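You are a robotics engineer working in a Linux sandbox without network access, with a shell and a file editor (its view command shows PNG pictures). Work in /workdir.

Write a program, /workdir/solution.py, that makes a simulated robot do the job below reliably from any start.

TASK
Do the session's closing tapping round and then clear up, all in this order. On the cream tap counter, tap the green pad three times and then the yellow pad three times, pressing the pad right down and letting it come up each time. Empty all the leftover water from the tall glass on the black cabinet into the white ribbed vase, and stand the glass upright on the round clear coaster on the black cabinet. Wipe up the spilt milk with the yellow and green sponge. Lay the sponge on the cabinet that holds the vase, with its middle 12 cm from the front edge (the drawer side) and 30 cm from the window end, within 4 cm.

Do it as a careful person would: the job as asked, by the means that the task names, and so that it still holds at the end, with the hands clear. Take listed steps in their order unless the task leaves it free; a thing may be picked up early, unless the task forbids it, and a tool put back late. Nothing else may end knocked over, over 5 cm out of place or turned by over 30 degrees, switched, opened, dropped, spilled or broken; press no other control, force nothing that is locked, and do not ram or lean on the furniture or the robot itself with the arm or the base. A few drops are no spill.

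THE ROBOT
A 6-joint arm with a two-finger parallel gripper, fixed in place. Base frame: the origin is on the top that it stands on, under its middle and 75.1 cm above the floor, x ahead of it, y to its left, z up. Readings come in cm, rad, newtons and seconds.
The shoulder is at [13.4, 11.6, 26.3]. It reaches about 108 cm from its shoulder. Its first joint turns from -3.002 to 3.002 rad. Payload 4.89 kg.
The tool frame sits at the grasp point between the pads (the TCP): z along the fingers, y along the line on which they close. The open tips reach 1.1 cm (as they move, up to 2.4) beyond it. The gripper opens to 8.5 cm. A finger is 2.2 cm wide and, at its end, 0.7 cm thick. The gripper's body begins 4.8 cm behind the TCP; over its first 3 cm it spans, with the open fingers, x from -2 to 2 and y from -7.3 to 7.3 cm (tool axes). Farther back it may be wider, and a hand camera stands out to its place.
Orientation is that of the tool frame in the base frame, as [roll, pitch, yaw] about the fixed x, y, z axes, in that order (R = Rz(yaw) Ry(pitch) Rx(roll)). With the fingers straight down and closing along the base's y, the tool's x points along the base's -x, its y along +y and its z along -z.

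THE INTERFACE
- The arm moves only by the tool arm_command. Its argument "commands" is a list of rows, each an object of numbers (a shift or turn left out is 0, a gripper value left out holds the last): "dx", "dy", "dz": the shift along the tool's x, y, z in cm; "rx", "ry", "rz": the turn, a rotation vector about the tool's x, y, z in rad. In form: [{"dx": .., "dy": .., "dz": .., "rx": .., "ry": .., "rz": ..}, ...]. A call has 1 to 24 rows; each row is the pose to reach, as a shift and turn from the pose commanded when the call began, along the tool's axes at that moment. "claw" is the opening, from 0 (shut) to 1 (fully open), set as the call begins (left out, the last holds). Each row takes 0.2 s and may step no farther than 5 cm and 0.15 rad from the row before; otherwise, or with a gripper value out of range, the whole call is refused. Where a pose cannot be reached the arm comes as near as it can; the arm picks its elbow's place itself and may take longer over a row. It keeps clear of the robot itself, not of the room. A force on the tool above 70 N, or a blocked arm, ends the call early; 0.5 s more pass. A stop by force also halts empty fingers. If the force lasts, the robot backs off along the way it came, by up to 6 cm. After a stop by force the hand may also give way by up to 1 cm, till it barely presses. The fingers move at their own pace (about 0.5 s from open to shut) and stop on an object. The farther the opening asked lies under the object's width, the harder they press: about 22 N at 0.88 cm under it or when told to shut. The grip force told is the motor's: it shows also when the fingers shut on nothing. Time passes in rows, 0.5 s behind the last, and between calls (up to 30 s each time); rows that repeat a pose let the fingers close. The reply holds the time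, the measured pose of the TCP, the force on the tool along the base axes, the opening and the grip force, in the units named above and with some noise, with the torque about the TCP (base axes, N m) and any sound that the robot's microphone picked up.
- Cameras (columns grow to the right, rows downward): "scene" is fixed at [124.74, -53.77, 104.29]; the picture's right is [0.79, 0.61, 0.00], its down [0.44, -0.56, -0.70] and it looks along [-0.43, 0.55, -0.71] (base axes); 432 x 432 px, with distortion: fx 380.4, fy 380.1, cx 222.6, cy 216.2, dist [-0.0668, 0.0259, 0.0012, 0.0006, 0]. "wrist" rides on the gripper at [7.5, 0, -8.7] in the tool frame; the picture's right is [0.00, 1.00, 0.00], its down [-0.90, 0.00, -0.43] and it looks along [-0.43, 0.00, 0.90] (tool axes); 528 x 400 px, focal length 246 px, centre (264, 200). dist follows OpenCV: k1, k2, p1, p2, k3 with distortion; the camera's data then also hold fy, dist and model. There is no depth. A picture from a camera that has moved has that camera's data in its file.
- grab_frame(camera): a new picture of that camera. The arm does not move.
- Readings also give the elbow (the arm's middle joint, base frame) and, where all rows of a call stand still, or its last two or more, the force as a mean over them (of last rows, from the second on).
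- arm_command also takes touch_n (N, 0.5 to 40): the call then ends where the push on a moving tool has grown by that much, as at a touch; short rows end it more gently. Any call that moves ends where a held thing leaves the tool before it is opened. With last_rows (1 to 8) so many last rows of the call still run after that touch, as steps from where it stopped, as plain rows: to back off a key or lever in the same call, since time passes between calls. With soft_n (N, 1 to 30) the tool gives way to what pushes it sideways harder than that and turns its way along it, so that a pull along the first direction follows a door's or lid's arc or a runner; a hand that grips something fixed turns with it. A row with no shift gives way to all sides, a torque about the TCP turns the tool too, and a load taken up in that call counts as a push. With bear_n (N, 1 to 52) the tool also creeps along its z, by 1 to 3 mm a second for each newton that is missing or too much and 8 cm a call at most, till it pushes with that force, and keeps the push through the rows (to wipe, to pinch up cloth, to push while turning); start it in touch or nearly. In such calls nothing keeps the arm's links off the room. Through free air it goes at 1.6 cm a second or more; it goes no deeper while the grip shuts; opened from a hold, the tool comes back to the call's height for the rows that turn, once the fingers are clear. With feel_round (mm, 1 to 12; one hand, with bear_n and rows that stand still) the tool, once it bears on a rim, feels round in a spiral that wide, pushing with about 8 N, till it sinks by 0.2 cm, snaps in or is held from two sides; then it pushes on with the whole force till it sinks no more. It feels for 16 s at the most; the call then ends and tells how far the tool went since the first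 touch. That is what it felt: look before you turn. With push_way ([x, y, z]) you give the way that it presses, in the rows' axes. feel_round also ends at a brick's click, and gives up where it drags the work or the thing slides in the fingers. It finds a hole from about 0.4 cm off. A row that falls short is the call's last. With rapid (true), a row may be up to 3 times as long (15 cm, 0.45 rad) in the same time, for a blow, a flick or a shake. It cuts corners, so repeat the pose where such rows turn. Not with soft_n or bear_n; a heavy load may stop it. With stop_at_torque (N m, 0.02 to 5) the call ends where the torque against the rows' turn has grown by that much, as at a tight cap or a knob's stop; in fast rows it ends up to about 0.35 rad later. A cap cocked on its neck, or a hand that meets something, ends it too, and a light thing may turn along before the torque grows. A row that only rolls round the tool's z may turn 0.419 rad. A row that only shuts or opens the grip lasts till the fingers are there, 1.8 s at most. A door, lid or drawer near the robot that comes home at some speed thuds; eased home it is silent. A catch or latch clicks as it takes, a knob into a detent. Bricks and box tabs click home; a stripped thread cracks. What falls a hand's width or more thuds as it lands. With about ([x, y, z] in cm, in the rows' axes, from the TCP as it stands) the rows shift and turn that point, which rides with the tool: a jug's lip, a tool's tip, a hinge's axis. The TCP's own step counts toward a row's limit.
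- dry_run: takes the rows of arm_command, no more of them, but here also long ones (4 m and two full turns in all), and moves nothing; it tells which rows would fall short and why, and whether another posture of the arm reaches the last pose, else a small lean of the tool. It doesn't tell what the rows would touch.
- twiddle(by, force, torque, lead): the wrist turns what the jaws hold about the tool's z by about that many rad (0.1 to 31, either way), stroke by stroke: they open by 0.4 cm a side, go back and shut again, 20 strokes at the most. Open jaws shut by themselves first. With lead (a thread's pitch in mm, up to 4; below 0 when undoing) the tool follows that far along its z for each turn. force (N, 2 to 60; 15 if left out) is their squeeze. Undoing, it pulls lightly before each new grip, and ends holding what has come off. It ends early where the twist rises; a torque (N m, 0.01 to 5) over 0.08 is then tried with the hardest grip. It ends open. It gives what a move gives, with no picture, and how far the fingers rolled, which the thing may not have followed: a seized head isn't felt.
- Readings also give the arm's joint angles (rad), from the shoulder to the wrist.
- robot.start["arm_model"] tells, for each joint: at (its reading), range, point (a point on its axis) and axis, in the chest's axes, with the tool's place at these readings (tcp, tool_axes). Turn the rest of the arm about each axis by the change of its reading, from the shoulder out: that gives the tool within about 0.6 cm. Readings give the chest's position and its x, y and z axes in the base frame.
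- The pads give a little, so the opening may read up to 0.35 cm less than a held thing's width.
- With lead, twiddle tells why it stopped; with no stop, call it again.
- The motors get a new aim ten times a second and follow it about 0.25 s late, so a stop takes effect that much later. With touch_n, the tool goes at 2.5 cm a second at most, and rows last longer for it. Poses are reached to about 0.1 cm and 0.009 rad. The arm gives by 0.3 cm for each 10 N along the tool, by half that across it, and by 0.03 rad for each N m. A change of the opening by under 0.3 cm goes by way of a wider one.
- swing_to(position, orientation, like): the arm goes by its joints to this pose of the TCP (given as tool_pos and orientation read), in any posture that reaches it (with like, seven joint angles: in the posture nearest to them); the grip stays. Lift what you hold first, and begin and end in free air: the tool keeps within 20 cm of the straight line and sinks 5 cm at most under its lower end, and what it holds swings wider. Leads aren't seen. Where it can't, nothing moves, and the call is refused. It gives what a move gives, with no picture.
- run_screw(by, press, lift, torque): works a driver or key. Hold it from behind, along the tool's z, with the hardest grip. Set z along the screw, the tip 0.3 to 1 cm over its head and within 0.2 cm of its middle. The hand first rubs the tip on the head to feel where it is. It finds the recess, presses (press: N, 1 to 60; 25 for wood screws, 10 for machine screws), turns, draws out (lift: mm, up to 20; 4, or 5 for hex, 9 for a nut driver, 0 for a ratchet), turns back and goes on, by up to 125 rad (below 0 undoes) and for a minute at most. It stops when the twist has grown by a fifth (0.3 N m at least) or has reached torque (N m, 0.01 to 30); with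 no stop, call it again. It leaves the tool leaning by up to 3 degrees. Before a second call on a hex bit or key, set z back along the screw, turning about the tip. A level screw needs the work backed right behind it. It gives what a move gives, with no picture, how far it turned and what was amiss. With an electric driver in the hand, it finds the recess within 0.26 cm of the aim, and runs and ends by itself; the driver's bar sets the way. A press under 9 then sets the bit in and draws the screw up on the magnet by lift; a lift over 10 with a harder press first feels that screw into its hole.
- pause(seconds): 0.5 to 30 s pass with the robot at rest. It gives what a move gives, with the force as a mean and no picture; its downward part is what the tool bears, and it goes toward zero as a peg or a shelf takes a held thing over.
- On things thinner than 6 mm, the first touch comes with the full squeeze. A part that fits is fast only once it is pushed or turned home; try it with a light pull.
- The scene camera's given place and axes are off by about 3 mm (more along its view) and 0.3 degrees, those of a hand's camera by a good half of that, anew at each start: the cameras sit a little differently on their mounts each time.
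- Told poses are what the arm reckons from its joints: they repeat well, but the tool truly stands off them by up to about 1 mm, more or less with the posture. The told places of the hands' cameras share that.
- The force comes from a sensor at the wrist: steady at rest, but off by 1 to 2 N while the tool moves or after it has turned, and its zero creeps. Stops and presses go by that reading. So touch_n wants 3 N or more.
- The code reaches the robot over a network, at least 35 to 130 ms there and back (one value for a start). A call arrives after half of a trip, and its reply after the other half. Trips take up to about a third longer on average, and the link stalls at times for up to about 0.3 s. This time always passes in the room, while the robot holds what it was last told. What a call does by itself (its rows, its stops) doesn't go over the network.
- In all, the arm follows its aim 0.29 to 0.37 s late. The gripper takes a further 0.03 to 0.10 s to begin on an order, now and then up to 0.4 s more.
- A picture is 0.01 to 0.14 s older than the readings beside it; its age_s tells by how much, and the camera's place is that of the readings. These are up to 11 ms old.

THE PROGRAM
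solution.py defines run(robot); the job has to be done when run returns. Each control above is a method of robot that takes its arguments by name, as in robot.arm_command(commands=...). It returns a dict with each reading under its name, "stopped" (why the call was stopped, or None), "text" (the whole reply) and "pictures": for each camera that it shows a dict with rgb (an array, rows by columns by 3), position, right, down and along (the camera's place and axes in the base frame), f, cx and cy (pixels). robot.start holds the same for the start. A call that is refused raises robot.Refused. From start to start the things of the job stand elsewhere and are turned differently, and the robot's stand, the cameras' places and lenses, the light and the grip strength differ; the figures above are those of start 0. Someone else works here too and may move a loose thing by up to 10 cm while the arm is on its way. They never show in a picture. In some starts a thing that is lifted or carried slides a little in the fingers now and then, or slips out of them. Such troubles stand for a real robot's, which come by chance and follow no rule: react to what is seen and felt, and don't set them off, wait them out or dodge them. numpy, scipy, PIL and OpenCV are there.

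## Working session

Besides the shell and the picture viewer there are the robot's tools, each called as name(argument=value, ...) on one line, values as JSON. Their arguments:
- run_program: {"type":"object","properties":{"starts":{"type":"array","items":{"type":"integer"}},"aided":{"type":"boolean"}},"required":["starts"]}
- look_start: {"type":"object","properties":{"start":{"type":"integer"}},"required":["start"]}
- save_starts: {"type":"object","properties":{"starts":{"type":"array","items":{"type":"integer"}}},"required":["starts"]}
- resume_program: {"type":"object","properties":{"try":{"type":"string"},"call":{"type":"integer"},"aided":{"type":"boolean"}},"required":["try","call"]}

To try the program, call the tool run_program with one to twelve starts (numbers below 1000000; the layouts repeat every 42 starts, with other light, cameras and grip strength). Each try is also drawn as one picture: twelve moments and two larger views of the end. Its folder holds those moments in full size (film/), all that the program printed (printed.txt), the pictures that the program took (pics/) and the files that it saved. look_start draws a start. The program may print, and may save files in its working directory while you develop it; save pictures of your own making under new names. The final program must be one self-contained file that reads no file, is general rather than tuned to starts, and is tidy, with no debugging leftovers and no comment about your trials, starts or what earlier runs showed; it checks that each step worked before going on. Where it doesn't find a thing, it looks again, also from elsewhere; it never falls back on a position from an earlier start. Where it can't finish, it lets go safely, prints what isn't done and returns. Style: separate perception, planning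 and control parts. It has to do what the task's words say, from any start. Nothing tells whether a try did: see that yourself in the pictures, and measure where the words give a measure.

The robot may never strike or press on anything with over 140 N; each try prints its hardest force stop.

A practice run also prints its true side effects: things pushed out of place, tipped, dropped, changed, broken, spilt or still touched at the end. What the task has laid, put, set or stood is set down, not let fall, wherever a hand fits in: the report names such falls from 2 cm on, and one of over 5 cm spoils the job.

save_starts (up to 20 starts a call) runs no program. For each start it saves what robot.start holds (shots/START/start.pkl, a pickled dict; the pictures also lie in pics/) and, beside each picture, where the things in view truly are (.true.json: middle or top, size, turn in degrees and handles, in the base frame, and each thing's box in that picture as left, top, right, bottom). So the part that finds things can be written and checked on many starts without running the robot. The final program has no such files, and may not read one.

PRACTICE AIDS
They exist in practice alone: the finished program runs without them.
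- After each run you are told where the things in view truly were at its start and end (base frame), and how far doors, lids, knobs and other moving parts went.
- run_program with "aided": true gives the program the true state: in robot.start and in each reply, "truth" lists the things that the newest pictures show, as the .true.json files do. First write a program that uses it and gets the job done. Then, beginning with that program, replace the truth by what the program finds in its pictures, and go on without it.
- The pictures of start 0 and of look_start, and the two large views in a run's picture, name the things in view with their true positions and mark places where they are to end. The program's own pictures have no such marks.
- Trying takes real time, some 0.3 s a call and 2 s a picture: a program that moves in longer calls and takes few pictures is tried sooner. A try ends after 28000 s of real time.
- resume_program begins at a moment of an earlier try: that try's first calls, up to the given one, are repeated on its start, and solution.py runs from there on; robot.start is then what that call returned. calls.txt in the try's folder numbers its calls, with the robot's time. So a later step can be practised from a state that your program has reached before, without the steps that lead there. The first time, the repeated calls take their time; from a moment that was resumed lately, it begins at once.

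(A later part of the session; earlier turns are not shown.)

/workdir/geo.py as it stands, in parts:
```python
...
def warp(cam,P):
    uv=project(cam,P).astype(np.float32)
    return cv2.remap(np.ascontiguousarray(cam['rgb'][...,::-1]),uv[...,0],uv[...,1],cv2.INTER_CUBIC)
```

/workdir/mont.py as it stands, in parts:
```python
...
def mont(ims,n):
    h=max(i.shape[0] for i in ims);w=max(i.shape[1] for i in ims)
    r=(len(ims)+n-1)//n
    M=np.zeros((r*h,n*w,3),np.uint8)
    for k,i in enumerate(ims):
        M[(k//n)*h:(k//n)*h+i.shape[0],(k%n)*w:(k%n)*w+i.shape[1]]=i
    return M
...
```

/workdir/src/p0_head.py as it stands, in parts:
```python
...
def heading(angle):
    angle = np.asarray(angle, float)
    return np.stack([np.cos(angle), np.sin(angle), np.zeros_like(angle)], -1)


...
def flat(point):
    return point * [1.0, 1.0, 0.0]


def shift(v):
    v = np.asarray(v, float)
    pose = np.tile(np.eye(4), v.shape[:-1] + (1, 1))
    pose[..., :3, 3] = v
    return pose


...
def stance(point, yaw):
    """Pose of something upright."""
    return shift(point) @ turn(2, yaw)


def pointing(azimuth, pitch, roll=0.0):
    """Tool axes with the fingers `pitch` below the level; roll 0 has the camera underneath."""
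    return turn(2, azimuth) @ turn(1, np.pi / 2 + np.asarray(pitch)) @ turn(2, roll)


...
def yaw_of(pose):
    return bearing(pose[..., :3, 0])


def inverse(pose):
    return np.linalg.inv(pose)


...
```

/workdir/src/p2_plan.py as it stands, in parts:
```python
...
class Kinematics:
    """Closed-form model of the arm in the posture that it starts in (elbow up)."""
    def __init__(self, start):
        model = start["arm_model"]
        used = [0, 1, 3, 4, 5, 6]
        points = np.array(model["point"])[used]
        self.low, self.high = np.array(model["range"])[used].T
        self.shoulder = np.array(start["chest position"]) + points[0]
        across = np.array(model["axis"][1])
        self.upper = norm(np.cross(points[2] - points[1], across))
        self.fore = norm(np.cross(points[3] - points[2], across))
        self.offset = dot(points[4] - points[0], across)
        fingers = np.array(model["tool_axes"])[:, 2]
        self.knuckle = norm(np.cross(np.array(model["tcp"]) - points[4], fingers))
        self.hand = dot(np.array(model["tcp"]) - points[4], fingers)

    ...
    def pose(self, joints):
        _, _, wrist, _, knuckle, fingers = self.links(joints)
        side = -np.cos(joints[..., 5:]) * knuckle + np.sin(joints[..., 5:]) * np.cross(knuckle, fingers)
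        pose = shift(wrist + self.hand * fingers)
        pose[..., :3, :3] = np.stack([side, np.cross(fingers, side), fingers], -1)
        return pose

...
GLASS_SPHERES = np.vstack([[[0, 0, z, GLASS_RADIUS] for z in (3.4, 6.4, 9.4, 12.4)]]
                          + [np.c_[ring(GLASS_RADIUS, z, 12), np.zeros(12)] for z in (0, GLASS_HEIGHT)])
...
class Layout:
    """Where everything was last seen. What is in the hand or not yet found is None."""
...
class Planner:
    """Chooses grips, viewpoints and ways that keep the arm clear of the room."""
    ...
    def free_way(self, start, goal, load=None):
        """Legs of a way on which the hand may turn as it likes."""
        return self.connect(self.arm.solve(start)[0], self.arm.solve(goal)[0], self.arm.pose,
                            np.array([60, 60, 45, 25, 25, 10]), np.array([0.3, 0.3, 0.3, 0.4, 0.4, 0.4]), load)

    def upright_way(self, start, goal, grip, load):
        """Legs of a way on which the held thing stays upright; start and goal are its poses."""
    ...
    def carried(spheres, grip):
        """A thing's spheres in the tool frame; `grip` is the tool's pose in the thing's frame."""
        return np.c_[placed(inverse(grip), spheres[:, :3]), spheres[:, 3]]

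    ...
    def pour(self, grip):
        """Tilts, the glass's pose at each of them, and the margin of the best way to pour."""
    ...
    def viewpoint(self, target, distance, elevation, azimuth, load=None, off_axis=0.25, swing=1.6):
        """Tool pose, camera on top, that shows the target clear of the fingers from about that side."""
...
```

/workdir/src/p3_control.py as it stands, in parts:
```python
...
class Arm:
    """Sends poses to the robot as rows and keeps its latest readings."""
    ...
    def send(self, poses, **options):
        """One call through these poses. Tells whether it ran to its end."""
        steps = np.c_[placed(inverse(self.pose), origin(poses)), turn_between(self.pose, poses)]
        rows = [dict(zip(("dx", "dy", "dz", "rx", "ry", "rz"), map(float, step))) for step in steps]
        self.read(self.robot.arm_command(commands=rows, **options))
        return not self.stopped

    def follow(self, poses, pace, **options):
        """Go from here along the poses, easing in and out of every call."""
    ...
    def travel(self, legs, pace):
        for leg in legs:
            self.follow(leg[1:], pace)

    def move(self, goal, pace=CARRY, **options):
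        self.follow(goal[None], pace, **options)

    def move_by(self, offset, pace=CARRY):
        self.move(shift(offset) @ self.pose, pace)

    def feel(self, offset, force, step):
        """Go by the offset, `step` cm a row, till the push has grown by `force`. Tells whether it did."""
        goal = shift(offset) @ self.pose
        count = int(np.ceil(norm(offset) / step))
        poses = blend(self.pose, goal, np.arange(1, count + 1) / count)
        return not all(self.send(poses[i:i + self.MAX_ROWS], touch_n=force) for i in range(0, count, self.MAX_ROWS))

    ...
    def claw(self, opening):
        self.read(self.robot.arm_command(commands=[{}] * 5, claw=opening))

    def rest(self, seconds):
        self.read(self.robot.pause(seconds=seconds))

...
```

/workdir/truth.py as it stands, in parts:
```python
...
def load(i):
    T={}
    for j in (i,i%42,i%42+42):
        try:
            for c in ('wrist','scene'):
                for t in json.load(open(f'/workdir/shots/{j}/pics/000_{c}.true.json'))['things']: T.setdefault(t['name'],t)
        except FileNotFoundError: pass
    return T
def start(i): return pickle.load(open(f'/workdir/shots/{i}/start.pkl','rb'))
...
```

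```bash
cd /workdir; cat src/p3_control.py exp/aided.py; cat truth.py geo.py mont.py showlog.py
```

```text
# ======================================================================================
# Control
# ======================================================================================

class Stopped(Exception):
    """A move ended before its last row."""


class Arm:
    """Sends poses to the robot as rows and keeps its latest readings."""

    MAX_ROWS = 24
    FAST, CARRY, CAREFUL = (4.6, 0.11), (2.6, 0.07), (1.2, 0.04)      # top cm and rad per row

    def __init__(self, robot):
        self.robot = robot
        self.read(robot.start)

    def read(self, reply):
        self.pose = shift(reply["tool_pos"])
        self.pose[:3, :3] = Rotation.from_euler("xyz", reply["orientation"]).as_matrix()
        self.force = np.array(reply["force"])
        self.gap = reply["finger_gap"]
        self.stopped = reply["stopped"]

    def send(self, poses, **options):
        """One call through these poses. Tells whether it ran to its end."""
        steps = np.c_[placed(inverse(self.pose), origin(poses)), turn_between(self.pose, poses)]
        rows = [dict(zip(("dx", "dy", "dz", "rx", "ry", "rz"), map(float, step))) for step in steps]
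        self.read(self.robot.arm_command(commands=rows, **options))
        return not self.stopped

    def follow(self, poses, pace, **options):
        """Go from here along the poses, easing in and out of every call."""
        poses = np.concatenate([self.pose[None], poses])
        rows = np.maximum(norm(np.diff(origin(poses), axis=0)) / pace[0],
                          norm(turn_between(poses[:-1], poses[1:])) / pace[1])
        progress = np.r_[0.0, np.cumsum(rows + 1e-6)]
        ease = 3
        calls = int(np.ceil(progress[-1] / (self.MAX_ROWS - ease - 1)))
        for begin, end in itertools.pairwise(np.linspace(0, progress[-1], calls + 1)):
            speed = np.convolve(np.ones(int(np.ceil(end - begin))), np.ones(ease))
            places = np.interp(begin + (end - begin) * np.cumsum(speed) / speed.sum(), progress, range(len(poses)))
            index = np.minimum(places.astype(int), len(poses) - 2)
            if not self.send(np.array([blend(poses[i], poses[i + 1], at - i) for i, at in zip(index, places)]),
                             **options):
                raise Stopped(self.stopped)

    def travel(self, legs, pace):
        for leg in legs:
            self.follow(leg[1:], pace)

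    def move(self, goal, pace=CARRY, **options):
        self.follow(goal[None], pace, **options)

    def move_by(self, offset, pace=CARRY):
        self.move(shift(offset) @ self.pose, pace)

    def feel(self, offset, force, step):
        """Go by the offset, `step` cm a row, till the push has grown by `force`. Tells whether it did."""
        goal = shift(offset) @ self.pose
        count = int(np.ceil(norm(offset) / step))
        poses = blend(self.pose, goal, np.arange(1, count + 1) / count)
        return not all(self.send(poses[i:i + self.MAX_ROWS], touch_n=force) for i in range(0, count, self.MAX_ROWS))

    def rub(self, poses, force):
        """Go through the poses while bearing down with this force."""
        down = (self.pose[:3, :3].T @ -Z).tolist()
        if not self.send(poses, bear_n=force, push_way=down):
            raise Stopped(self.stopped)

    def claw(self, opening):
        self.read(self.robot.arm_command(commands=[{}] * 5, claw=opening))

    def rest(self, seconds):
        self.read(self.robot.pause(seconds=seconds))

    def weight(self):
        """What the tool bears, as a mean at rest."""
        self.rest(1.5)
        return -self.force[2]

    def picture(self, camera):
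        return Picture(self.robot.grab_frame(camera=camera)["pictures"][camera])
import pickle
class Picture:
    def __init__(s,d): s.d=d
LOG=[]
def run(robot):
    A=Arm(robot);K=Kinematics(robot.start);L=Layout();P=Planner(K,L);T={}
    def upd(rep):
        for t in rep.get('truth',[]): T[t['name']]=t
    rd=A.read
    def read(rep): rd(rep);upd(rep);A.rep=rep
    A.read=read;read(robot.start)
    def snap(tag,cam='wrist'):
        rep=robot.grab_frame(camera=cam);upd(rep);LOG.append(dict(tag=tag,cam=rep['pictures'][cam],truth=dict(T),pose=A.pose.copy(),gap=A.gap))
    def show(tag): print(tag,'t',A.rep['clock'],origin(A.pose).round(2),'F',A.force,'gap',A.gap,A.stopped or '',[l for l in A.rep['text'].split('\n') if 'sound' in l or 'heard' in l] or '')
    g=lambda n:flat(np.array(T[n]['centre']))
    def sync(*names):
        if 'counter' in names:
            yaw=bearing(g('yellow tapping pad')-g('green tapping pad'));L.counter=stance(g('yellow tapping pad'),yaw)@shift([0,4,0])
        for n,k in (('vase','ribbed vase'),('glass','tall glass'),('coaster','glass coaster')):
            if n in names:
                if getattr(L,n) is not None and norm(getattr(L,n)-g(k))>1: print('MOVED',n,getattr(L,n),g(k),A.rep['clock'])
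                setattr(L,n,g(k))
        if 'sponge' in names:
            k=np.array(T['sponge']['corners'])[:,:2];L.sponge=stance(g('sponge'),bearing(max([k[1]-k[0],k[2]-k[1]],key=np.linalg.norm)))
    def go(pose,load=None): A.travel(P.free_way(A.pose,pose,load),A.FAST)
    def inhand(tag):
        t=T['tall glass'];print(tag,'glass in tool',placed(inverse(A.pose),t['centre']).round(2),'tilt',t['tilt'],{k:v for k,v in t.items() if k not in('name','centre','size','tilt','yaw','box')})
    c=T.get('right cabinet top',{'top':[82.9,13,0],'yaw':0});L.cabinet=stance(c['top'],np.radians(c['yaw']))@shift([46,-26,0]);yaw=yaw_of(L.cabinet)
    sync('counter','vase','glass','coaster','sponge')
    LOG.append(dict(tag='start',cam=robot.start['pictures']['scene'],truth=dict(T),pose=A.pose.copy(),gap=A.gap))
    try:
        for k,(u,v,d,el,az) in enumerate(((-75,27,46,1.25,1.57),(-52,27,46,1.25,1.3),(-28,20,52,1.15,0.8))):
            go(P.viewpoint(placed(L.cabinet,[u,v,0]),d,el,yaw+az));snap(f'survey{k}')
        A.claw(0)
        for name in ('green','yellow'):
            for k in range(3):
                sync('counter');pad=placed(L.counter,np.r_[PAD_PLACES[name],PAD_TOP]);hover=shift(pad+9*Z)@pointing(yaw-np.pi/2,np.pi/2)
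                if k==0: go(hover)
                if k!=1: snap('tap')
                sync('counter');pad=placed(L.counter,np.r_[PAD_PLACES[name],PAD_TOP]);hover=shift(pad+9*Z)@pointing(yaw-np.pi/2,np.pi/2)
                A.move(shift(-6.1*Z)@hover);hit=A.feel(-2.3*Z,7,0.1);show(name);A.move(hover)
        snap('tap');print(T['counter pointer']);A.claw(1)
        sync('glass','vase','coaster');grip,az=P.glass_grip()
        for k in range(3):
            go(stance(L.glass,az)@shift([-12,0,8])@grip);snap('glass_high');old=L.glass;sync('glass')
            if norm(old-L.glass)<2: break
            grip,az=P.glass_grip()
        A.move(stance(L.glass,az)@shift([-8,0,2])@grip);snap('glass_near');sync('glass')
        A.move(stance(L.glass,az)@shift([-6,0,0])@grip);print('touch',A.feel(6*heading(az),4,0.5));w0=A.weight();snap('glass_at');A.claw(0);show('shut');inhand('shut')
        foot=L.glass;L.glass=None;load=P.carried(GLASS_SPHERES,grip)
        A.move_by(1.2*Z,A.CAREFUL);print('weight',A.weight()-w0);snap('held');inhand('lift')
        sync('vase');tl,ps,m=P.pour(grip)
        A.travel(P.upright_way(A.pose@inverse(grip),ps[0],grip,load),A.CARRY);snap('ready');snap('ready','scene');inhand('ready');w1=A.weight()
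        old=L.vase;sync('vase')
        if norm(old-L.vase)>0.5:
            tl,ps,m=P.pour(grip);A.travel(P.upright_way(A.pose@inverse(grip),ps[0],grip,load),A.CARRY)
        A.follow(ps[1:49]@grip,(1.5,0.06));snap('tilt');inhand('48')
        for a,b in ((49,66),(66,80),(80,95),(95,116)):
            A.follow(ps[a:b]@grip,(1,0.02));show(f'pour{b}');inhand(b)
            if b==80: snap('pouring');snap('pouring','scene')
        A.rest(3);show('done');snap('poured');A.follow(ps[::-1][1:]@grip,(2,0.08));print('poured',w1-A.weight());inhand('back');snap('back')
        sync('coaster');az,m=P.best_azimuth(P.side_margin(L.coaster+COASTER_HEIGHT*Z,grip,('glass',)))
        for k in range(3):
            A.travel(P.upright_way(A.pose@inverse(grip),stance(L.coaster+5*Z,az)@shift([-12,0,0]),grip,load),A.CARRY);snap('coaster_near');snap('coaster_near','scene');inhand('near')
            old=L.coaster;sync('coaster')
            if norm(old-L.coaster)<1: break
            az,m=P.best_azimuth(P.side_margin(L.coaster+COASTER_HEIGHT*Z,grip,('glass',)))
        A.move(stance(L.coaster+1.6*Z,az)@shift([-10,0,0])@grip);A.move(stance(L.coaster+1.6*Z,az)@grip,A.CAREFUL);show('over')
        print(A.feel(-2*Z,3,0.1));show('down');A.claw(1);A.move_by(-8*heading(az),A.CAREFUL);A.move_by(-4*heading(az)+8*Z);snap('placed');sync('glass');print('glass',T['tall glass'],L.coaster)
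        goal=placed(L.cabinet,SPONGE_GOAL);milk=placed(L.cabinet,[-46,12,0])
        go(P.viewpoint(milk,28,1.35,yaw+1.3));snap('milk');snap('milk','scene');sync('sponge','vase','counter')
        go(P.viewpoint(origin(L.sponge),24,1.1,yaw+0.6));snap('sponge');sync('sponge')
        for k in range(3):
            pick,grip,square=P.sponge_grip(goal);go(shift(6*Z)@pick);snap('sponge_near');old=L.sponge;sync('sponge')
            if norm(origin(old)-origin(L.sponge))<0.5: break
            print('MOVED sponge')
        print('sponge grip',square,grip.round(2).tolist());print(A.feel(-6*Z,4,0.5));A.claw(0);show('sponge');A.move_by(5*Z);snap('sponge_held');print(T['sponge'],placed(inverse(A.pose),T['sponge']['centre']),origin(inverse(grip)))
        L.sponge=None;load=P.carried(SPONGE_SPHERES,grip);wy,m=P.sponge_yaw([milk+d for d in (0*X,7*X,-7*X,4*Y,-4*Y)],grip);print('wipe yaw',wy,m)
        F=stance(milk,wy);go(F@shift([-7,-3,4])@grip,load);A.move_by(-3*Z);print(A.feel(-2.5*Z,3,0.15));show('touch');z=A.pose[2,3]-grip[2,3]
        for k,y in enumerate((-3,0,3)):
            xs=np.linspace(-7,7,15)*(-1)**k
            A.rub(F@shift([[x,y,z] for x in xs])@grip,5);show('wipe');z=A.pose[2,3]-grip[2,3];print(T['sponge'])
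            snap('wiping','scene')
        A.move_by(5*Z);py,m=P.sponge_yaw([goal],grip);go(stance(goal+4*Z,py)@grip,load);snap('wiped','scene');snap('sponge_held')
        A.move_by(-3*Z);print(A.feel(-2.5*Z,3,0.15));show('lay');A.claw(1);A.move_by(7*Z);sync('sponge')
        go(P.viewpoint(milk,28,1.35,yaw+1.3));snap('end');print(placed(inverse(L.cabinet),g('sponge')))
    finally:
        pickle.dump(LOG,open('log.pkl','wb'))
import pickle,json,numpy as np
def load(i):
    T={}
    for j in (i,i%42,i%42+42):
        try:
            for c in ('wrist','scene'):
                for t in json.load(open(f'/workdir/shots/{j}/pics/000_{c}.true.json'))['things']: T.setdefault(t['name'],t)
        except FileNotFoundError: pass
    return T
def start(i): return pickle.load(open(f'/workdir/shots/{i}/start.pkl','rb'))
if __name__=='__main__':
  for i in range(42):
    T=load(i)
    if 'right cabinet top' not in T: print(i,'no cab');continue
    c=T['right cabinet top'];a=np.radians(c['yaw']);R=np.array([[np.cos(a),-np.sin(a)],[np.sin(a),np.cos(a)]])
    f=lambda p:np.round((np.array(p[:2])-c['top'][:2])@R,1).tolist()
    k=np.array(T['sponge']['corners'])[:,:2];e=[k[1]-k[0],k[2]-k[1]];L=[np.linalg.norm(x) for x in e];d=e[int(np.argmax(L))]
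    yaw=(np.degrees(np.arctan2(d[1],d[0])-a)+90)%180-90
    print(i,'base',f([6,0]),'G',f(T['green tapping pad']['centre']),'gl',f(T['tall glass']['centre']),'co',f(T['glass coaster']['centre']),'v',f(T['ribbed vase']['centre']),'sp',f(T['sponge']['centre']),np.round(L,1),round(yaw),'| r_v %.1f r_sp %.1f'%tuple(np.hypot(T[n]['centre'][0]-6,T[n]['centre'][1]) for n in ('ribbed vase','sponge')))
import numpy as np,cv2,truth
def project(cam,P):
    d=np.asarray(P,float)-cam['position'];z=d@cam['along'];x=d@cam['right']/z;y=d@cam['down']/z
    if 'dist' in cam and cam['dist'] is not None:
        k1,k2,p1,p2,k3=cam['dist'];r=x*x+y*y;k=1+r*(k1+r*(k2+r*k3))
        x,y=x*k+2*p1*x*y+p2*(r+2*x*x),y*k+p1*(r+2*y*y)+2*p2*x*y
    return np.stack([cam['cx']+cam['f']*x,cam['cy']+cam.get('fy',cam['f'])*y],-1)
def cab(i):
    T=truth.load(i)
    if 'right cabinet top' in T: c=T['right cabinet top']
    else: c={'top':[{14:82.9,40:82.9}[i%42],13,0],'yaw':0}
    a=np.radians(c['yaw'])
    return np.array(c['top'],float),np.array([[np.cos(a),-np.sin(a),0],[np.sin(a),np.cos(a),0],[0,0,1]])
def warp(cam,P):
    uv=project(cam,P).astype(np.float32)
    return cv2.remap(np.ascontiguousarray(cam['rgb'][...,::-1]),uv[...,0],uv[...,1],cv2.INTER_CUBIC)
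import pickle,sys,numpy as np,cv2
def mont(ims,n):
    h=max(i.shape[0] for i in ims);w=max(i.shape[1] for i in ims)
    r=(len(ims)+n-1)//n
    M=np.zeros((r*h,n*w,3),np.uint8)
    for k,i in enumerate(ims):
        M[(k//n)*h:(k//n)*h+i.shape[0],(k%n)*w:(k%n)*w+i.shape[1]]=i
    return M
if __name__=='__main__':
    cam=sys.argv[1];ids=list(map(int,sys.argv[4:]));ims=[]
    for i in ids:
        s=pickle.load(open(f'shots/{i}/start.pkl','rb'))
        im=s['pictures'][cam]['rgb'][...,::-1].copy()
        cv2.putText(im,str(i),(5,20),0,0.7,(0,255,255),2);ims.append(im)
    cv2.imwrite(sys.argv[2],mont(ims,int(sys.argv[3])))
import pickle,sys,cv2,mont
LOG=pickle.load(open(f'runs/{sys.argv[1]}/log.pkl','rb'))
if len(sys.argv)==2: print([(i,l['tag']) for i,l in enumerate(LOG)])
else:
    ims=[]
    for i in map(int,sys.argv[3:]):
        im=LOG[i]['cam']['rgb'][...,::-1].copy();cv2.putText(im,f"{i} {LOG[i]['tag']}",(5,15),0,0.5,(0,255,255),1);ims.append(im)
    cv2.imwrite('tmp/a.png',mont.mont(ims,int(sys.argv[2])))
```

```bash
cd /workdir; ls runs/008_start0 runs/008_start0/*| head -50; python3 showlog.py 008_start0; python3 showlog.py 008_start0 4 22 23 24 25 26 27 28 29 30 31 32 33
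```

```text
runs/008_start0/calls.txt
runs/008_start0/film.png
runs/008_start0/log.pkl
runs/008_start0/printed.txt
runs/008_start0/solution.py

runs/008_start0:
calls.txt
film
film.png
log.pkl
pics
printed.txt
solution.py

runs/008_start0/film:
00_0s.png
01_24s.png
02_44s.png
03_66s.png
04_87s.png
05_99s.png
06_108s.png
07_135s.png
08_154s.png
09_174s.png
10_188s.png
11_204s.png

runs/008_start0/pics:
000_scene.json
000_scene.png
000_wrist.json
000_wrist.png
004_wrist.json
004_wrist.png
007_wrist.json
007_wrist.png
009_wrist.json
009_wrist.png
013_wrist.json
013_wrist.png
022_wrist.json
022_wrist.png
028_wrist.json
028_wrist.png
037_wrist.json
037_wrist.png
042_wrist.json
042_wrist.png
[(0, 'start'), (1, 'survey0'), (2, 'survey1'), (3, 'survey2'), (4, 'tap'), (5, 'tap'), (6, 'tap'), (7, 'tap'), (8, 'tap'), (9, 'glass_high'), (10, 'glass_near'), (11, 'glass_at'), (12, 'held'), (13, 'ready'), (14, 'ready'), (15, 'tilt'), (16, 'pouring'), (17, 'pouring'), (18, 'poured'), (19, 'back'), (20, 'coaster_near'), (21, 'coaster_near'), (22, 'placed'), (23, 'milk'), (24, 'milk'), (25, 'sponge'), (26, 'sponge_near'), (27, 'sponge_held'), (28, 'wiping'), (29, 'wiping'), (30, 'wiping'), (31, 'wiped'), (32, 'sponge_held'), (33, 'end')]
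```

View /workdir/tmp/a.png

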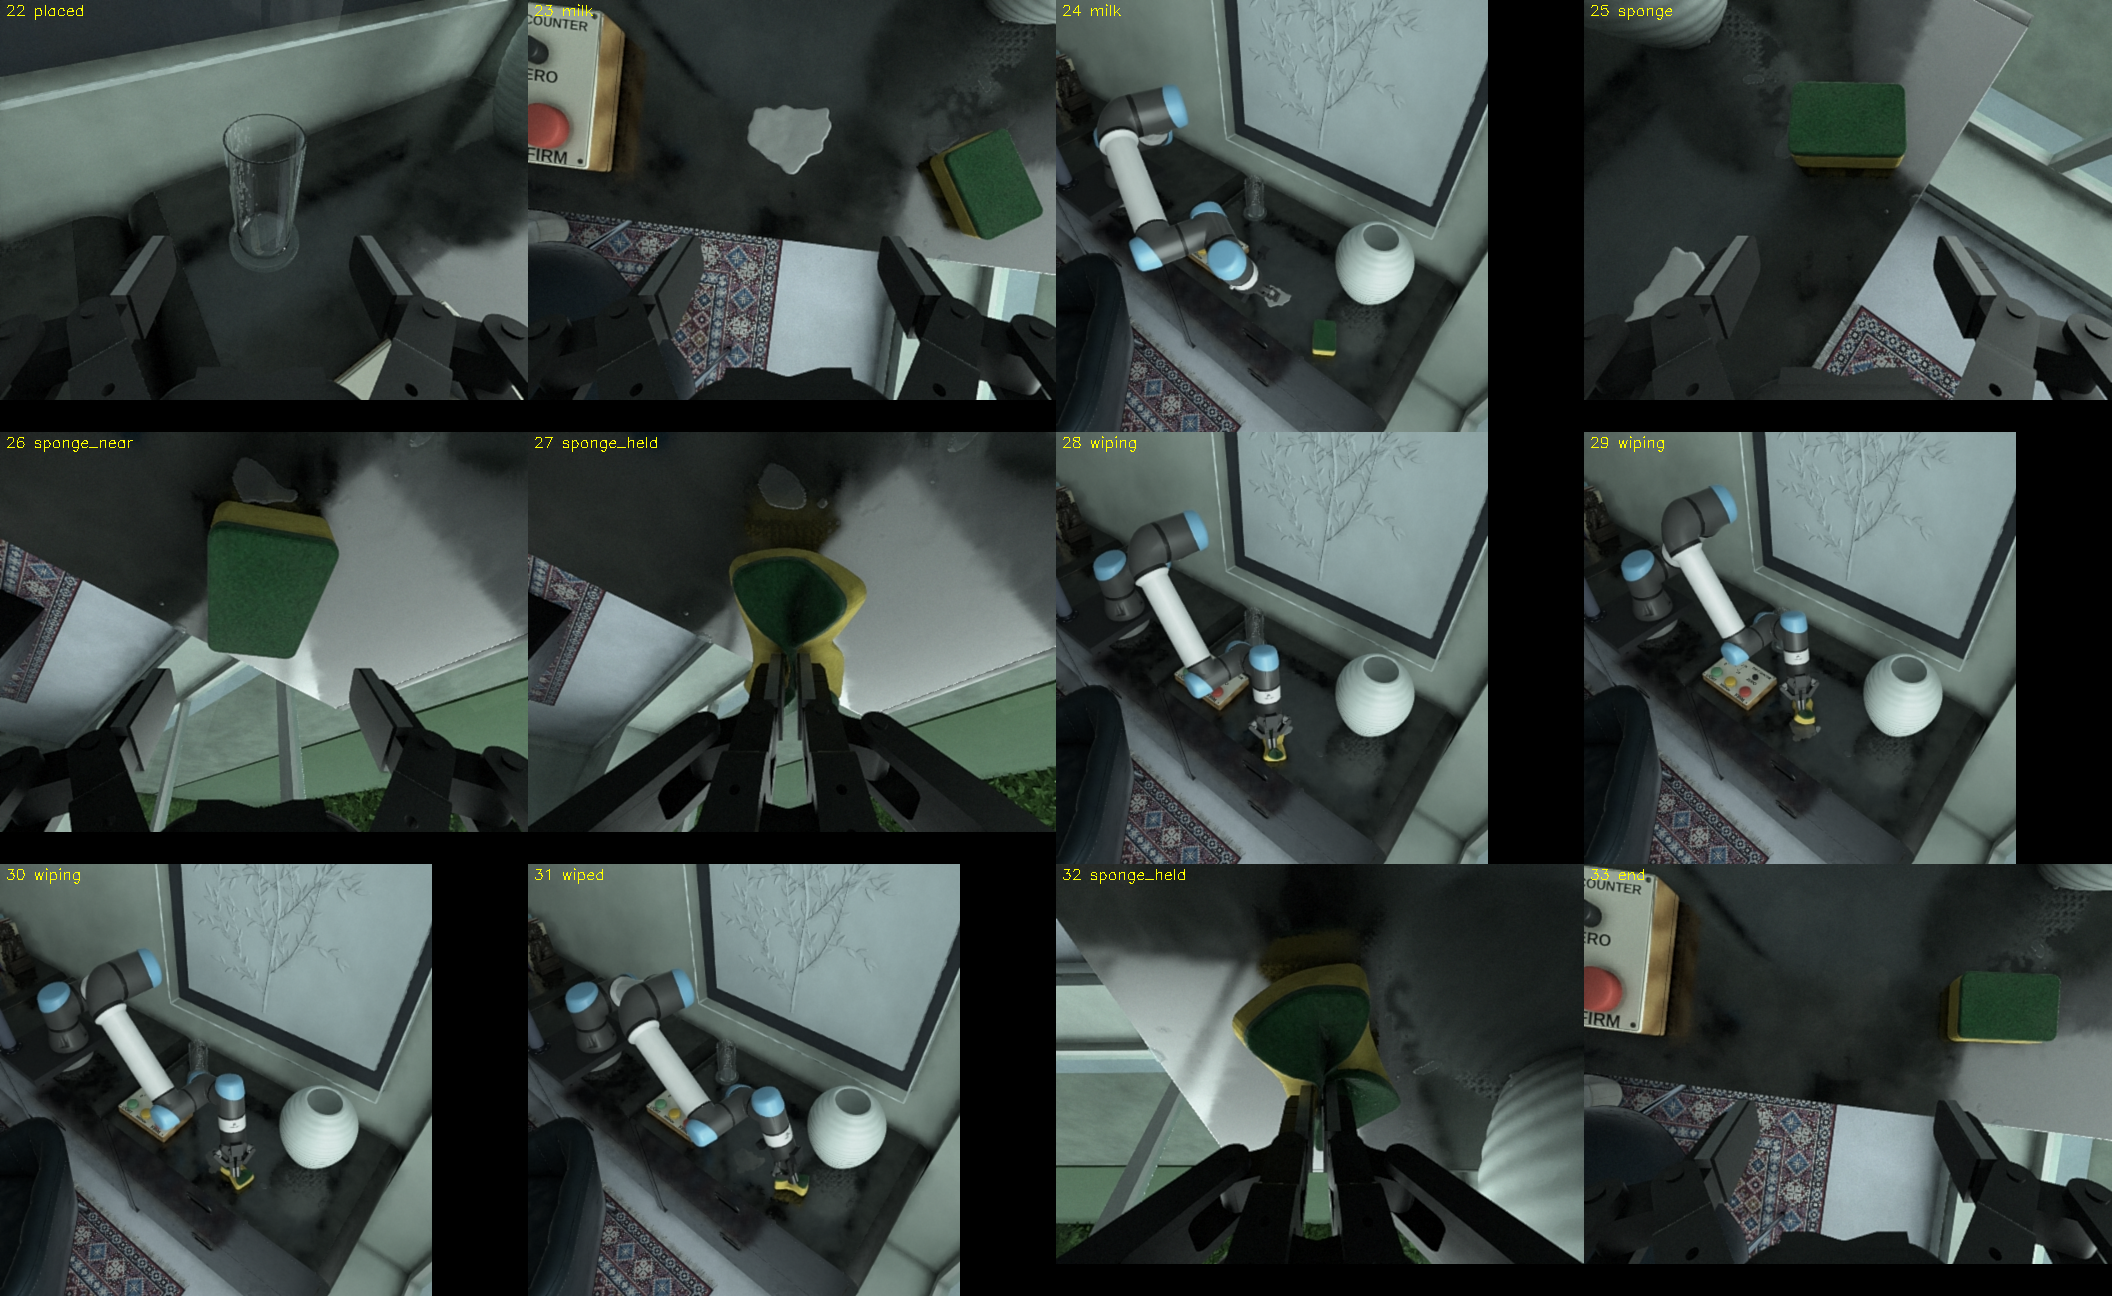

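```bash
cd /workdir; cat runs/008_start0/printed.txt | cut -c1-300; python3 - <<'E'
import pickle,numpy as np,cv2,geo,mont
LOG=pickle.load(open('runs/008_start0/log.pkl','rb'))
c,R=geo.cab(0)
u,v=np.meshgrid(np.arange(-15,46,0.1),np.arange(12,-28,-0.1))
P=c+np.stack([u,v,0*u],-1)@R.T
ims=[]
for i in (0,2,3,23,25,31,33,24):
    im=geo.warp(LOG[i]['cam'],P);im=np.clip(im.astype(float)*2,0,255).astype(np.uint8);cv2.putText(im,f"{i} {LOG[i]['tag']}",(5,15),0,0.5,(0,255,255),1);ims.append(im)
cv2.imwrite('tmp/a.png',mont.mont(ims,3))
E
```

```text
green t 29.6 [45.93 -3.95  6.74] F [ 0.1 -0.1  1.8] gap 0.0 stopped in row 14: the force on the tool changed by as much as was asked; the commanded pose now lies on the row's line, as far along as the tool got ['heard: click']
green t 36.5 [45.93 -4.03  6.72] F [0.4 0.4 1. ] gap 0.0 stopped in row 15: the force on the tool changed by as much as was asked; the commanded pose now lies on the row's line, as far along as the tool got ['heard: click']
green t 43.7 [45.89 -4.    6.72] F [0.3 0.  1.4] gap 0.0 stopped in row 15: the force on the tool changed by as much as was asked; the commanded pose now lies on the row's line, as far along as the tool got ['heard: click']
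yellow t 52.2 [52.92 -3.99  6.77] F [-0.5  0.1  2.9] gap 0.0 stopped in row 15: the force on the tool changed by as much as was asked; the commanded pose now lies on the row's line, as far along as the tool got ['heard: click']
yellow t 58.9 [52.93 -4.    6.78] F [-0.5  0.   2.6] gap 0.0 stopped in row 14: the force on the tool changed by as much as was asked; the commanded pose now lies on the row's line, as far along as the tool got ['heard: click']
yellow t 65.8 [52.93 -4.    6.77] F [-0.2 -0.1  2. ] gap 0.0 stopped in row 14: the force on the tool changed by as much as was asked; the commanded pose now lies on the row's line, as far along as the tool got ['heard: click']
{'name': 'counter pointer', 'centre': [48.3, 2.9, 3.9], 'moves': 'turns', 'axis': [0.0, 0.0, -1.0], 'pivot': [48.4, 2.8, 3.7], 'now': 72.9, 'shut_open': [0.0, 243.0]}
touch False
shut t 85.2 [86.33 16.57  9.51] F [0.7 0.7 2.7] gap 6.76  
shut glass in tool [-1.38 -0.03  0.87] tilt 0 {'foot_top_z': [0.0, 15.8]}
weight 6.699999999999999
lift glass in tool [-1.4  -0.07  0.9 ] tilt 0 {'foot_top_z': [1.1, 17.0]}
ready glass in tool [-1.32 -0.09  0.83] tilt 0 {'foot_top_z': [19.0, 34.9]}
48 glass in tool [-1.4  -0.06  0.83] tilt 48 {'foot_top_z': [21.7, 39.2]}
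pour66 t 103.8 [102.61   9.01  32.68] F [-1.1  1.5 -6.9] gap 6.67  
66 glass in tool [-1.4  -0.02  0.8 ] tilt 65 {'foot_top_z': [24.4, 39.3]}
pour80 t 107.4 [102.77   9.28  33.67] F [-1.3  1.4 -5.2] gap 6.67  
80 glass in tool [-1.31 -0.06  0.83] tilt 79 {'foot_top_z': [27.3, 39.2]}
pour95 t 111.5 [102.79  10.16  35.41] F [-1.1  1.7 -4.3] gap 6.67  
95 glass in tool [-1.34 -0.02  0.8 ] tilt 94 {'foot_top_z': [30.4, 40.4]}
pour116 t 116.3 [102.93  11.95  37.17] F [-1.6  1.1 -4.2] gap 6.67  
116 glass in tool [-1.4   0.01  0.74] tilt 115 {'foot_top_z': [30.5, 45.0]}
done t 119.9 [102.93  11.96  37.17] F [-1.4  1.6 -4.2] gap 6.67  
poured 3.4
back glass in tool [-1.57 -0.05  0.95] tilt 2 {'foot_top_z': [18.7, 34.7]}
near glass in tool [-1.63  0.02  0.86] tilt 2 {'foot_top_z': [4.6, 20.7]}
over t 139.8 [52.63 23.55 11.06] F [-0.4  0.4 -3.3] gap 6.67  
True
down t 142.3 [52.64 23.59 10.3 ] F [ 0.6 -0.1 -3.2] gap 6.67 stopped in row 10: the force on the tool changed by as much as was asked; the commanded pose now lies on the row's line, as far along as the tool got 
glass {'name': 'tall glass', 'centre': [52.8, 23.9, 8.4], 'size': [6.9, 6.8, 15.8], 'yaw': -42.0, 'tilt': 0, 'foot_top_z': [0.5, 16.3]} [52.7 23.7  0. ]
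sponge grip True [[-0.93, 0.0, 0.37, 0.0], [0.0, 1.0, 0.0, 0.0], [-0.37, 0.0, -0.93, 3.0], [0.0, 0.0, 0.0, 1.0]]
False
sponge t 168.9 [103.01  -3.99   3.61] F [-1.5  1.   7.6] gap 2.33  
{'name': 'sponge', 'centre': [103.5, -4.1, 4.4], 'corners': [[103.7, 0.5, 3.8], [98.5, -2.4, 4.8], [103.6, -8.9, 5.1], [108.7, -5.0, 3.6]], 'top_z': 7.2} [0.99127613 0.35010777 3.47191535] [1.12381978 0.         2.78155156]
wipe yaw -0.7112614714824774 2.4924709214482874
True
touch t 176.9 [75.85  1.21  4.83] F [ 0.  -1.6  8.5] gap 0.55 stopped in row 4: the force on the tool changed by as much as was asked; the commanded pose now lies on the row's line, as far along as the tool got 
wipe t 180.6 [86.11 -7.67  5.04] F [-2.6  2.7  6.1] gap 0.55  
{'name': 'sponge', 'centre': [86.6, -7.1, 1.9], 'corners': [[86.6, -2.2, 2.2], [81.4, -6.0, 0.9], [86.9, -12.0, 1.5], [91.7, -7.7, 0.6]], 'top_z': 4.4}
wipe t 184.4 [77.76  3.39  5.31] F [ 3.1 -2.6  5.5] gap 0.48  
{'name': 'sponge', 'centre': [78.8, 3.6, 1.9], 'corners': [[78.7, 8.5, 0.8], [73.7, 5.0, 2.8], [79.1, -1.3, 2.6], [84.1, 2.6, 0.9]], 'top_z': 4.8}
wipe t 188.1 [90.05 -3.09  4.98] F [-2.4  1.4  4.1] gap 0.4  
{'name': 'sponge', 'centre': [90.1, -1.9, 1.9], 'corners': [[87.1, 2.2, 2.7], [85.2, -3.9, 1.1], [93.7, -5.6, 3.0], [94.8, 0.4, 0.7]], 'top_z': 4.8}
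True
lay t 195.4 [99.21 -1.21  4.94] F [ 0.7 -1.8  6.7] gap 0.4 stopped in row 5: the force on the tool changed by as much as was asked; the commanded pose now lies on the row's line, as far along as the tool got 
[-30.2  12.7   0. ]
```

View /workdir/tmp/a.png

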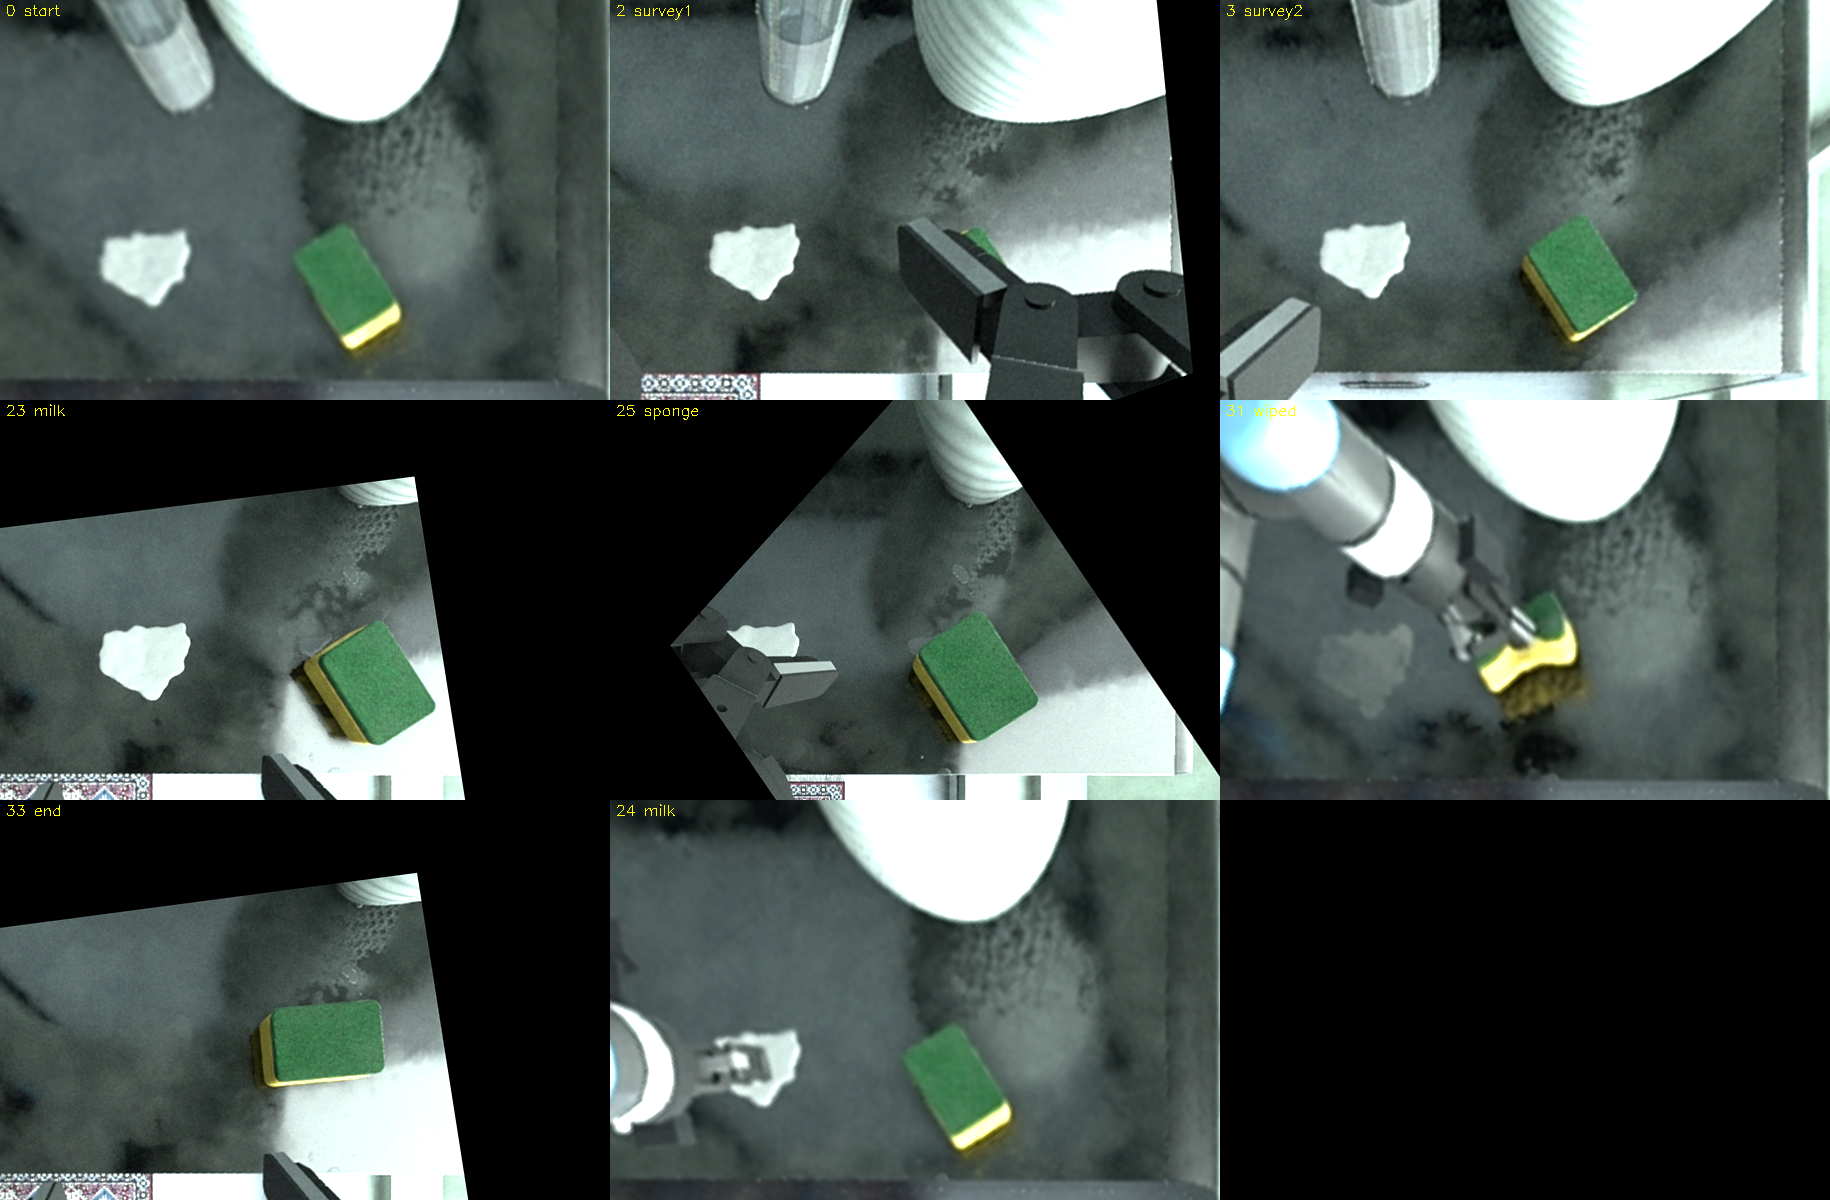

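```bash
cd /workdir; python3 - <<'E'
import pickle,numpy as np,cv2,geo,mont
LOG=pickle.load(open('runs/008_start0/log.pkl','rb'))
ims=[]
for i in (15,16,18):
    im=LOG[i]['cam']['rgb'][...,::-1];ims.append(cv2.resize(im,None,fx=1.5,fy=1.5,interpolation=cv2.INTER_CUBIC))
im=LOG[17]['cam']['rgb'][150:380,200:432,::-1];ims.append(cv2.resize(im,None,fx=2.6,fy=2.6,interpolation=cv2.INTER_CUBIC))
cv2.imwrite('tmp/a.png',mont.mont(ims,2))
E
cat runs/008_start0/calls.txt | sed -n 45,75p | cut -c1-200
```

```text
45 88.7 s pause
46 88.8 s grab_frame
47 91.6 s arm_command
48 93.0 s arm_command
49 93.1 s grab_frame
50 93.2 s grab_frame
51 95.3 s pause
52 99.4 s arm_command
53 99.5 s grab_frame
54 103.8 s arm_command
55 107.4 s arm_command
56 107.5 s grab_frame
57 107.6 s grab_frame
58 111.5 s arm_command
59 116.3 s arm_command
60 119.9 s pause
61 120.1 s grab_frame
62 123.8 s arm_command
63 127.5 s arm_command
64 129.6 s pause
65 129.6 s grab_frame
66 135.3 s arm_command
67 135.4 s grab_frame
68 135.5 s grab_frame
69 136.9 s arm_command
70 139.8 s arm_command
71 142.3 s arm_command
72 144.2 s arm_command
73 146.7 s arm_command
74 148.6 s arm_command
75 148.6 s grab_frame
```

View /workdir/tmp/a.png

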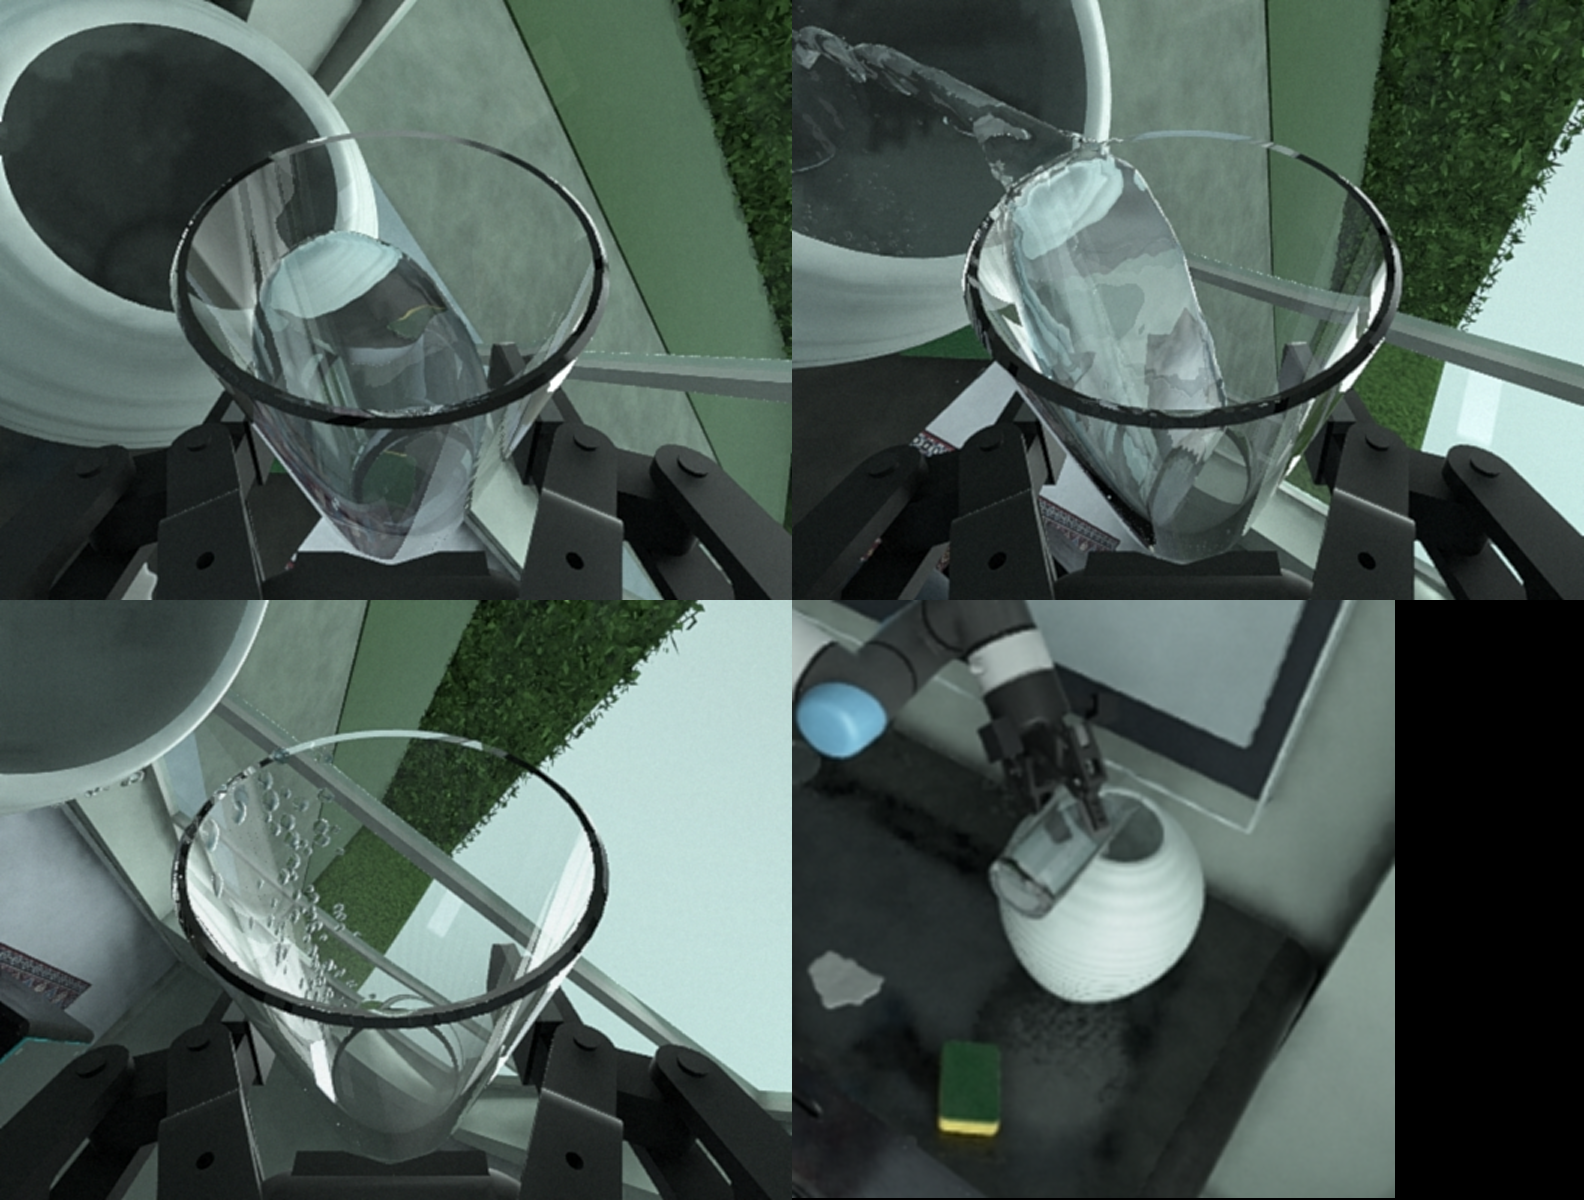

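```bash
cd /workdir; python3 - <<'E'
import pickle
s=pickle.load(open('shots/0/start.pkl','rb'))
open('exp/model0.py','w').write("MODEL0="+repr({'arm_model':s['arm_model'],'chest position':s['chest position']})+"\n")
E
cat > exp/pour.py <<'E'
import pickle
class Picture:
    def __init__(s,d): s.d=d
LOG=[]
def run(robot):
    print(robot.start.keys())
    A=Arm(robot);K=Kinematics(MODEL0);L=Layout();P=Planner(K,L);T={}
    def upd(rep):
        for t in rep.get('truth',[]): T[t['name']]=t
    def snap(tag,cam='wrist'):
        rep=robot.grab_frame(camera=cam);upd(rep);LOG.append(dict(tag=tag,cam=rep['pictures'][cam],truth=dict(T),pose=A.pose.copy(),gap=A.gap))
    g=lambda n:flat(np.array(T[n]['centre']))
    snap('s','scene');A.rest(0.5)
    c=T['right cabinet top'];L.cabinet=stance(c['top'],np.radians(c['yaw']))@shift([46,-26,0]);yaw=yaw_of(L.cabinet)
    L.vase=g('ribbed vase');print(L.vase)
    grip=shift([-0.2, 0, 9.5]) @ pointing(0.0, np.radians(24), np.pi);load=P.carried(GLASS_SPHERES,grip)
    tl,ps,m=P.pour(grip)
    try:
        A.follow(ps[49:START]@grip,(1.5,0.05))
        deg=np.round(np.linspace(START,115,ROWS+1)[1:]).astype(int)
        A.send(ps[deg]@grip);snap('poured')
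        A.rest(3);snap('poured');A.follow(ps[::-1][1:]@grip,(2,0.08))
        v=P.viewpoint(L.vase-14*Y,30,1.2,0.9,load)
        A.move(shift([-6,-14,0])@A.pose);snap('a');snap('b','scene')
        A.travel(P.upright_way(A.pose@inverse(grip),stance([86.3,16.6,1.0],1.2),grip,load),A.CARRY);A.feel(-2*Z,3,0.2);A.claw(1);A.move_by(-10*heading(1.2));L.glass=np.array([86.3,16.6,0])
        A.travel(P.free_way(A.pose,P.viewpoint(L.vase-17*Y,24,1.2,1.4)),A.FAST);snap('puddle')
    finally:
        pickle.dump(LOG,open('log.pkl','wb'))
E
(cat src/p0_head.py src/p2_plan.py src/p3_control.py exp/model0.py exp/pour.py; echo "START,ROWS=56,16") > solution.py
```

```text
(no output)
```

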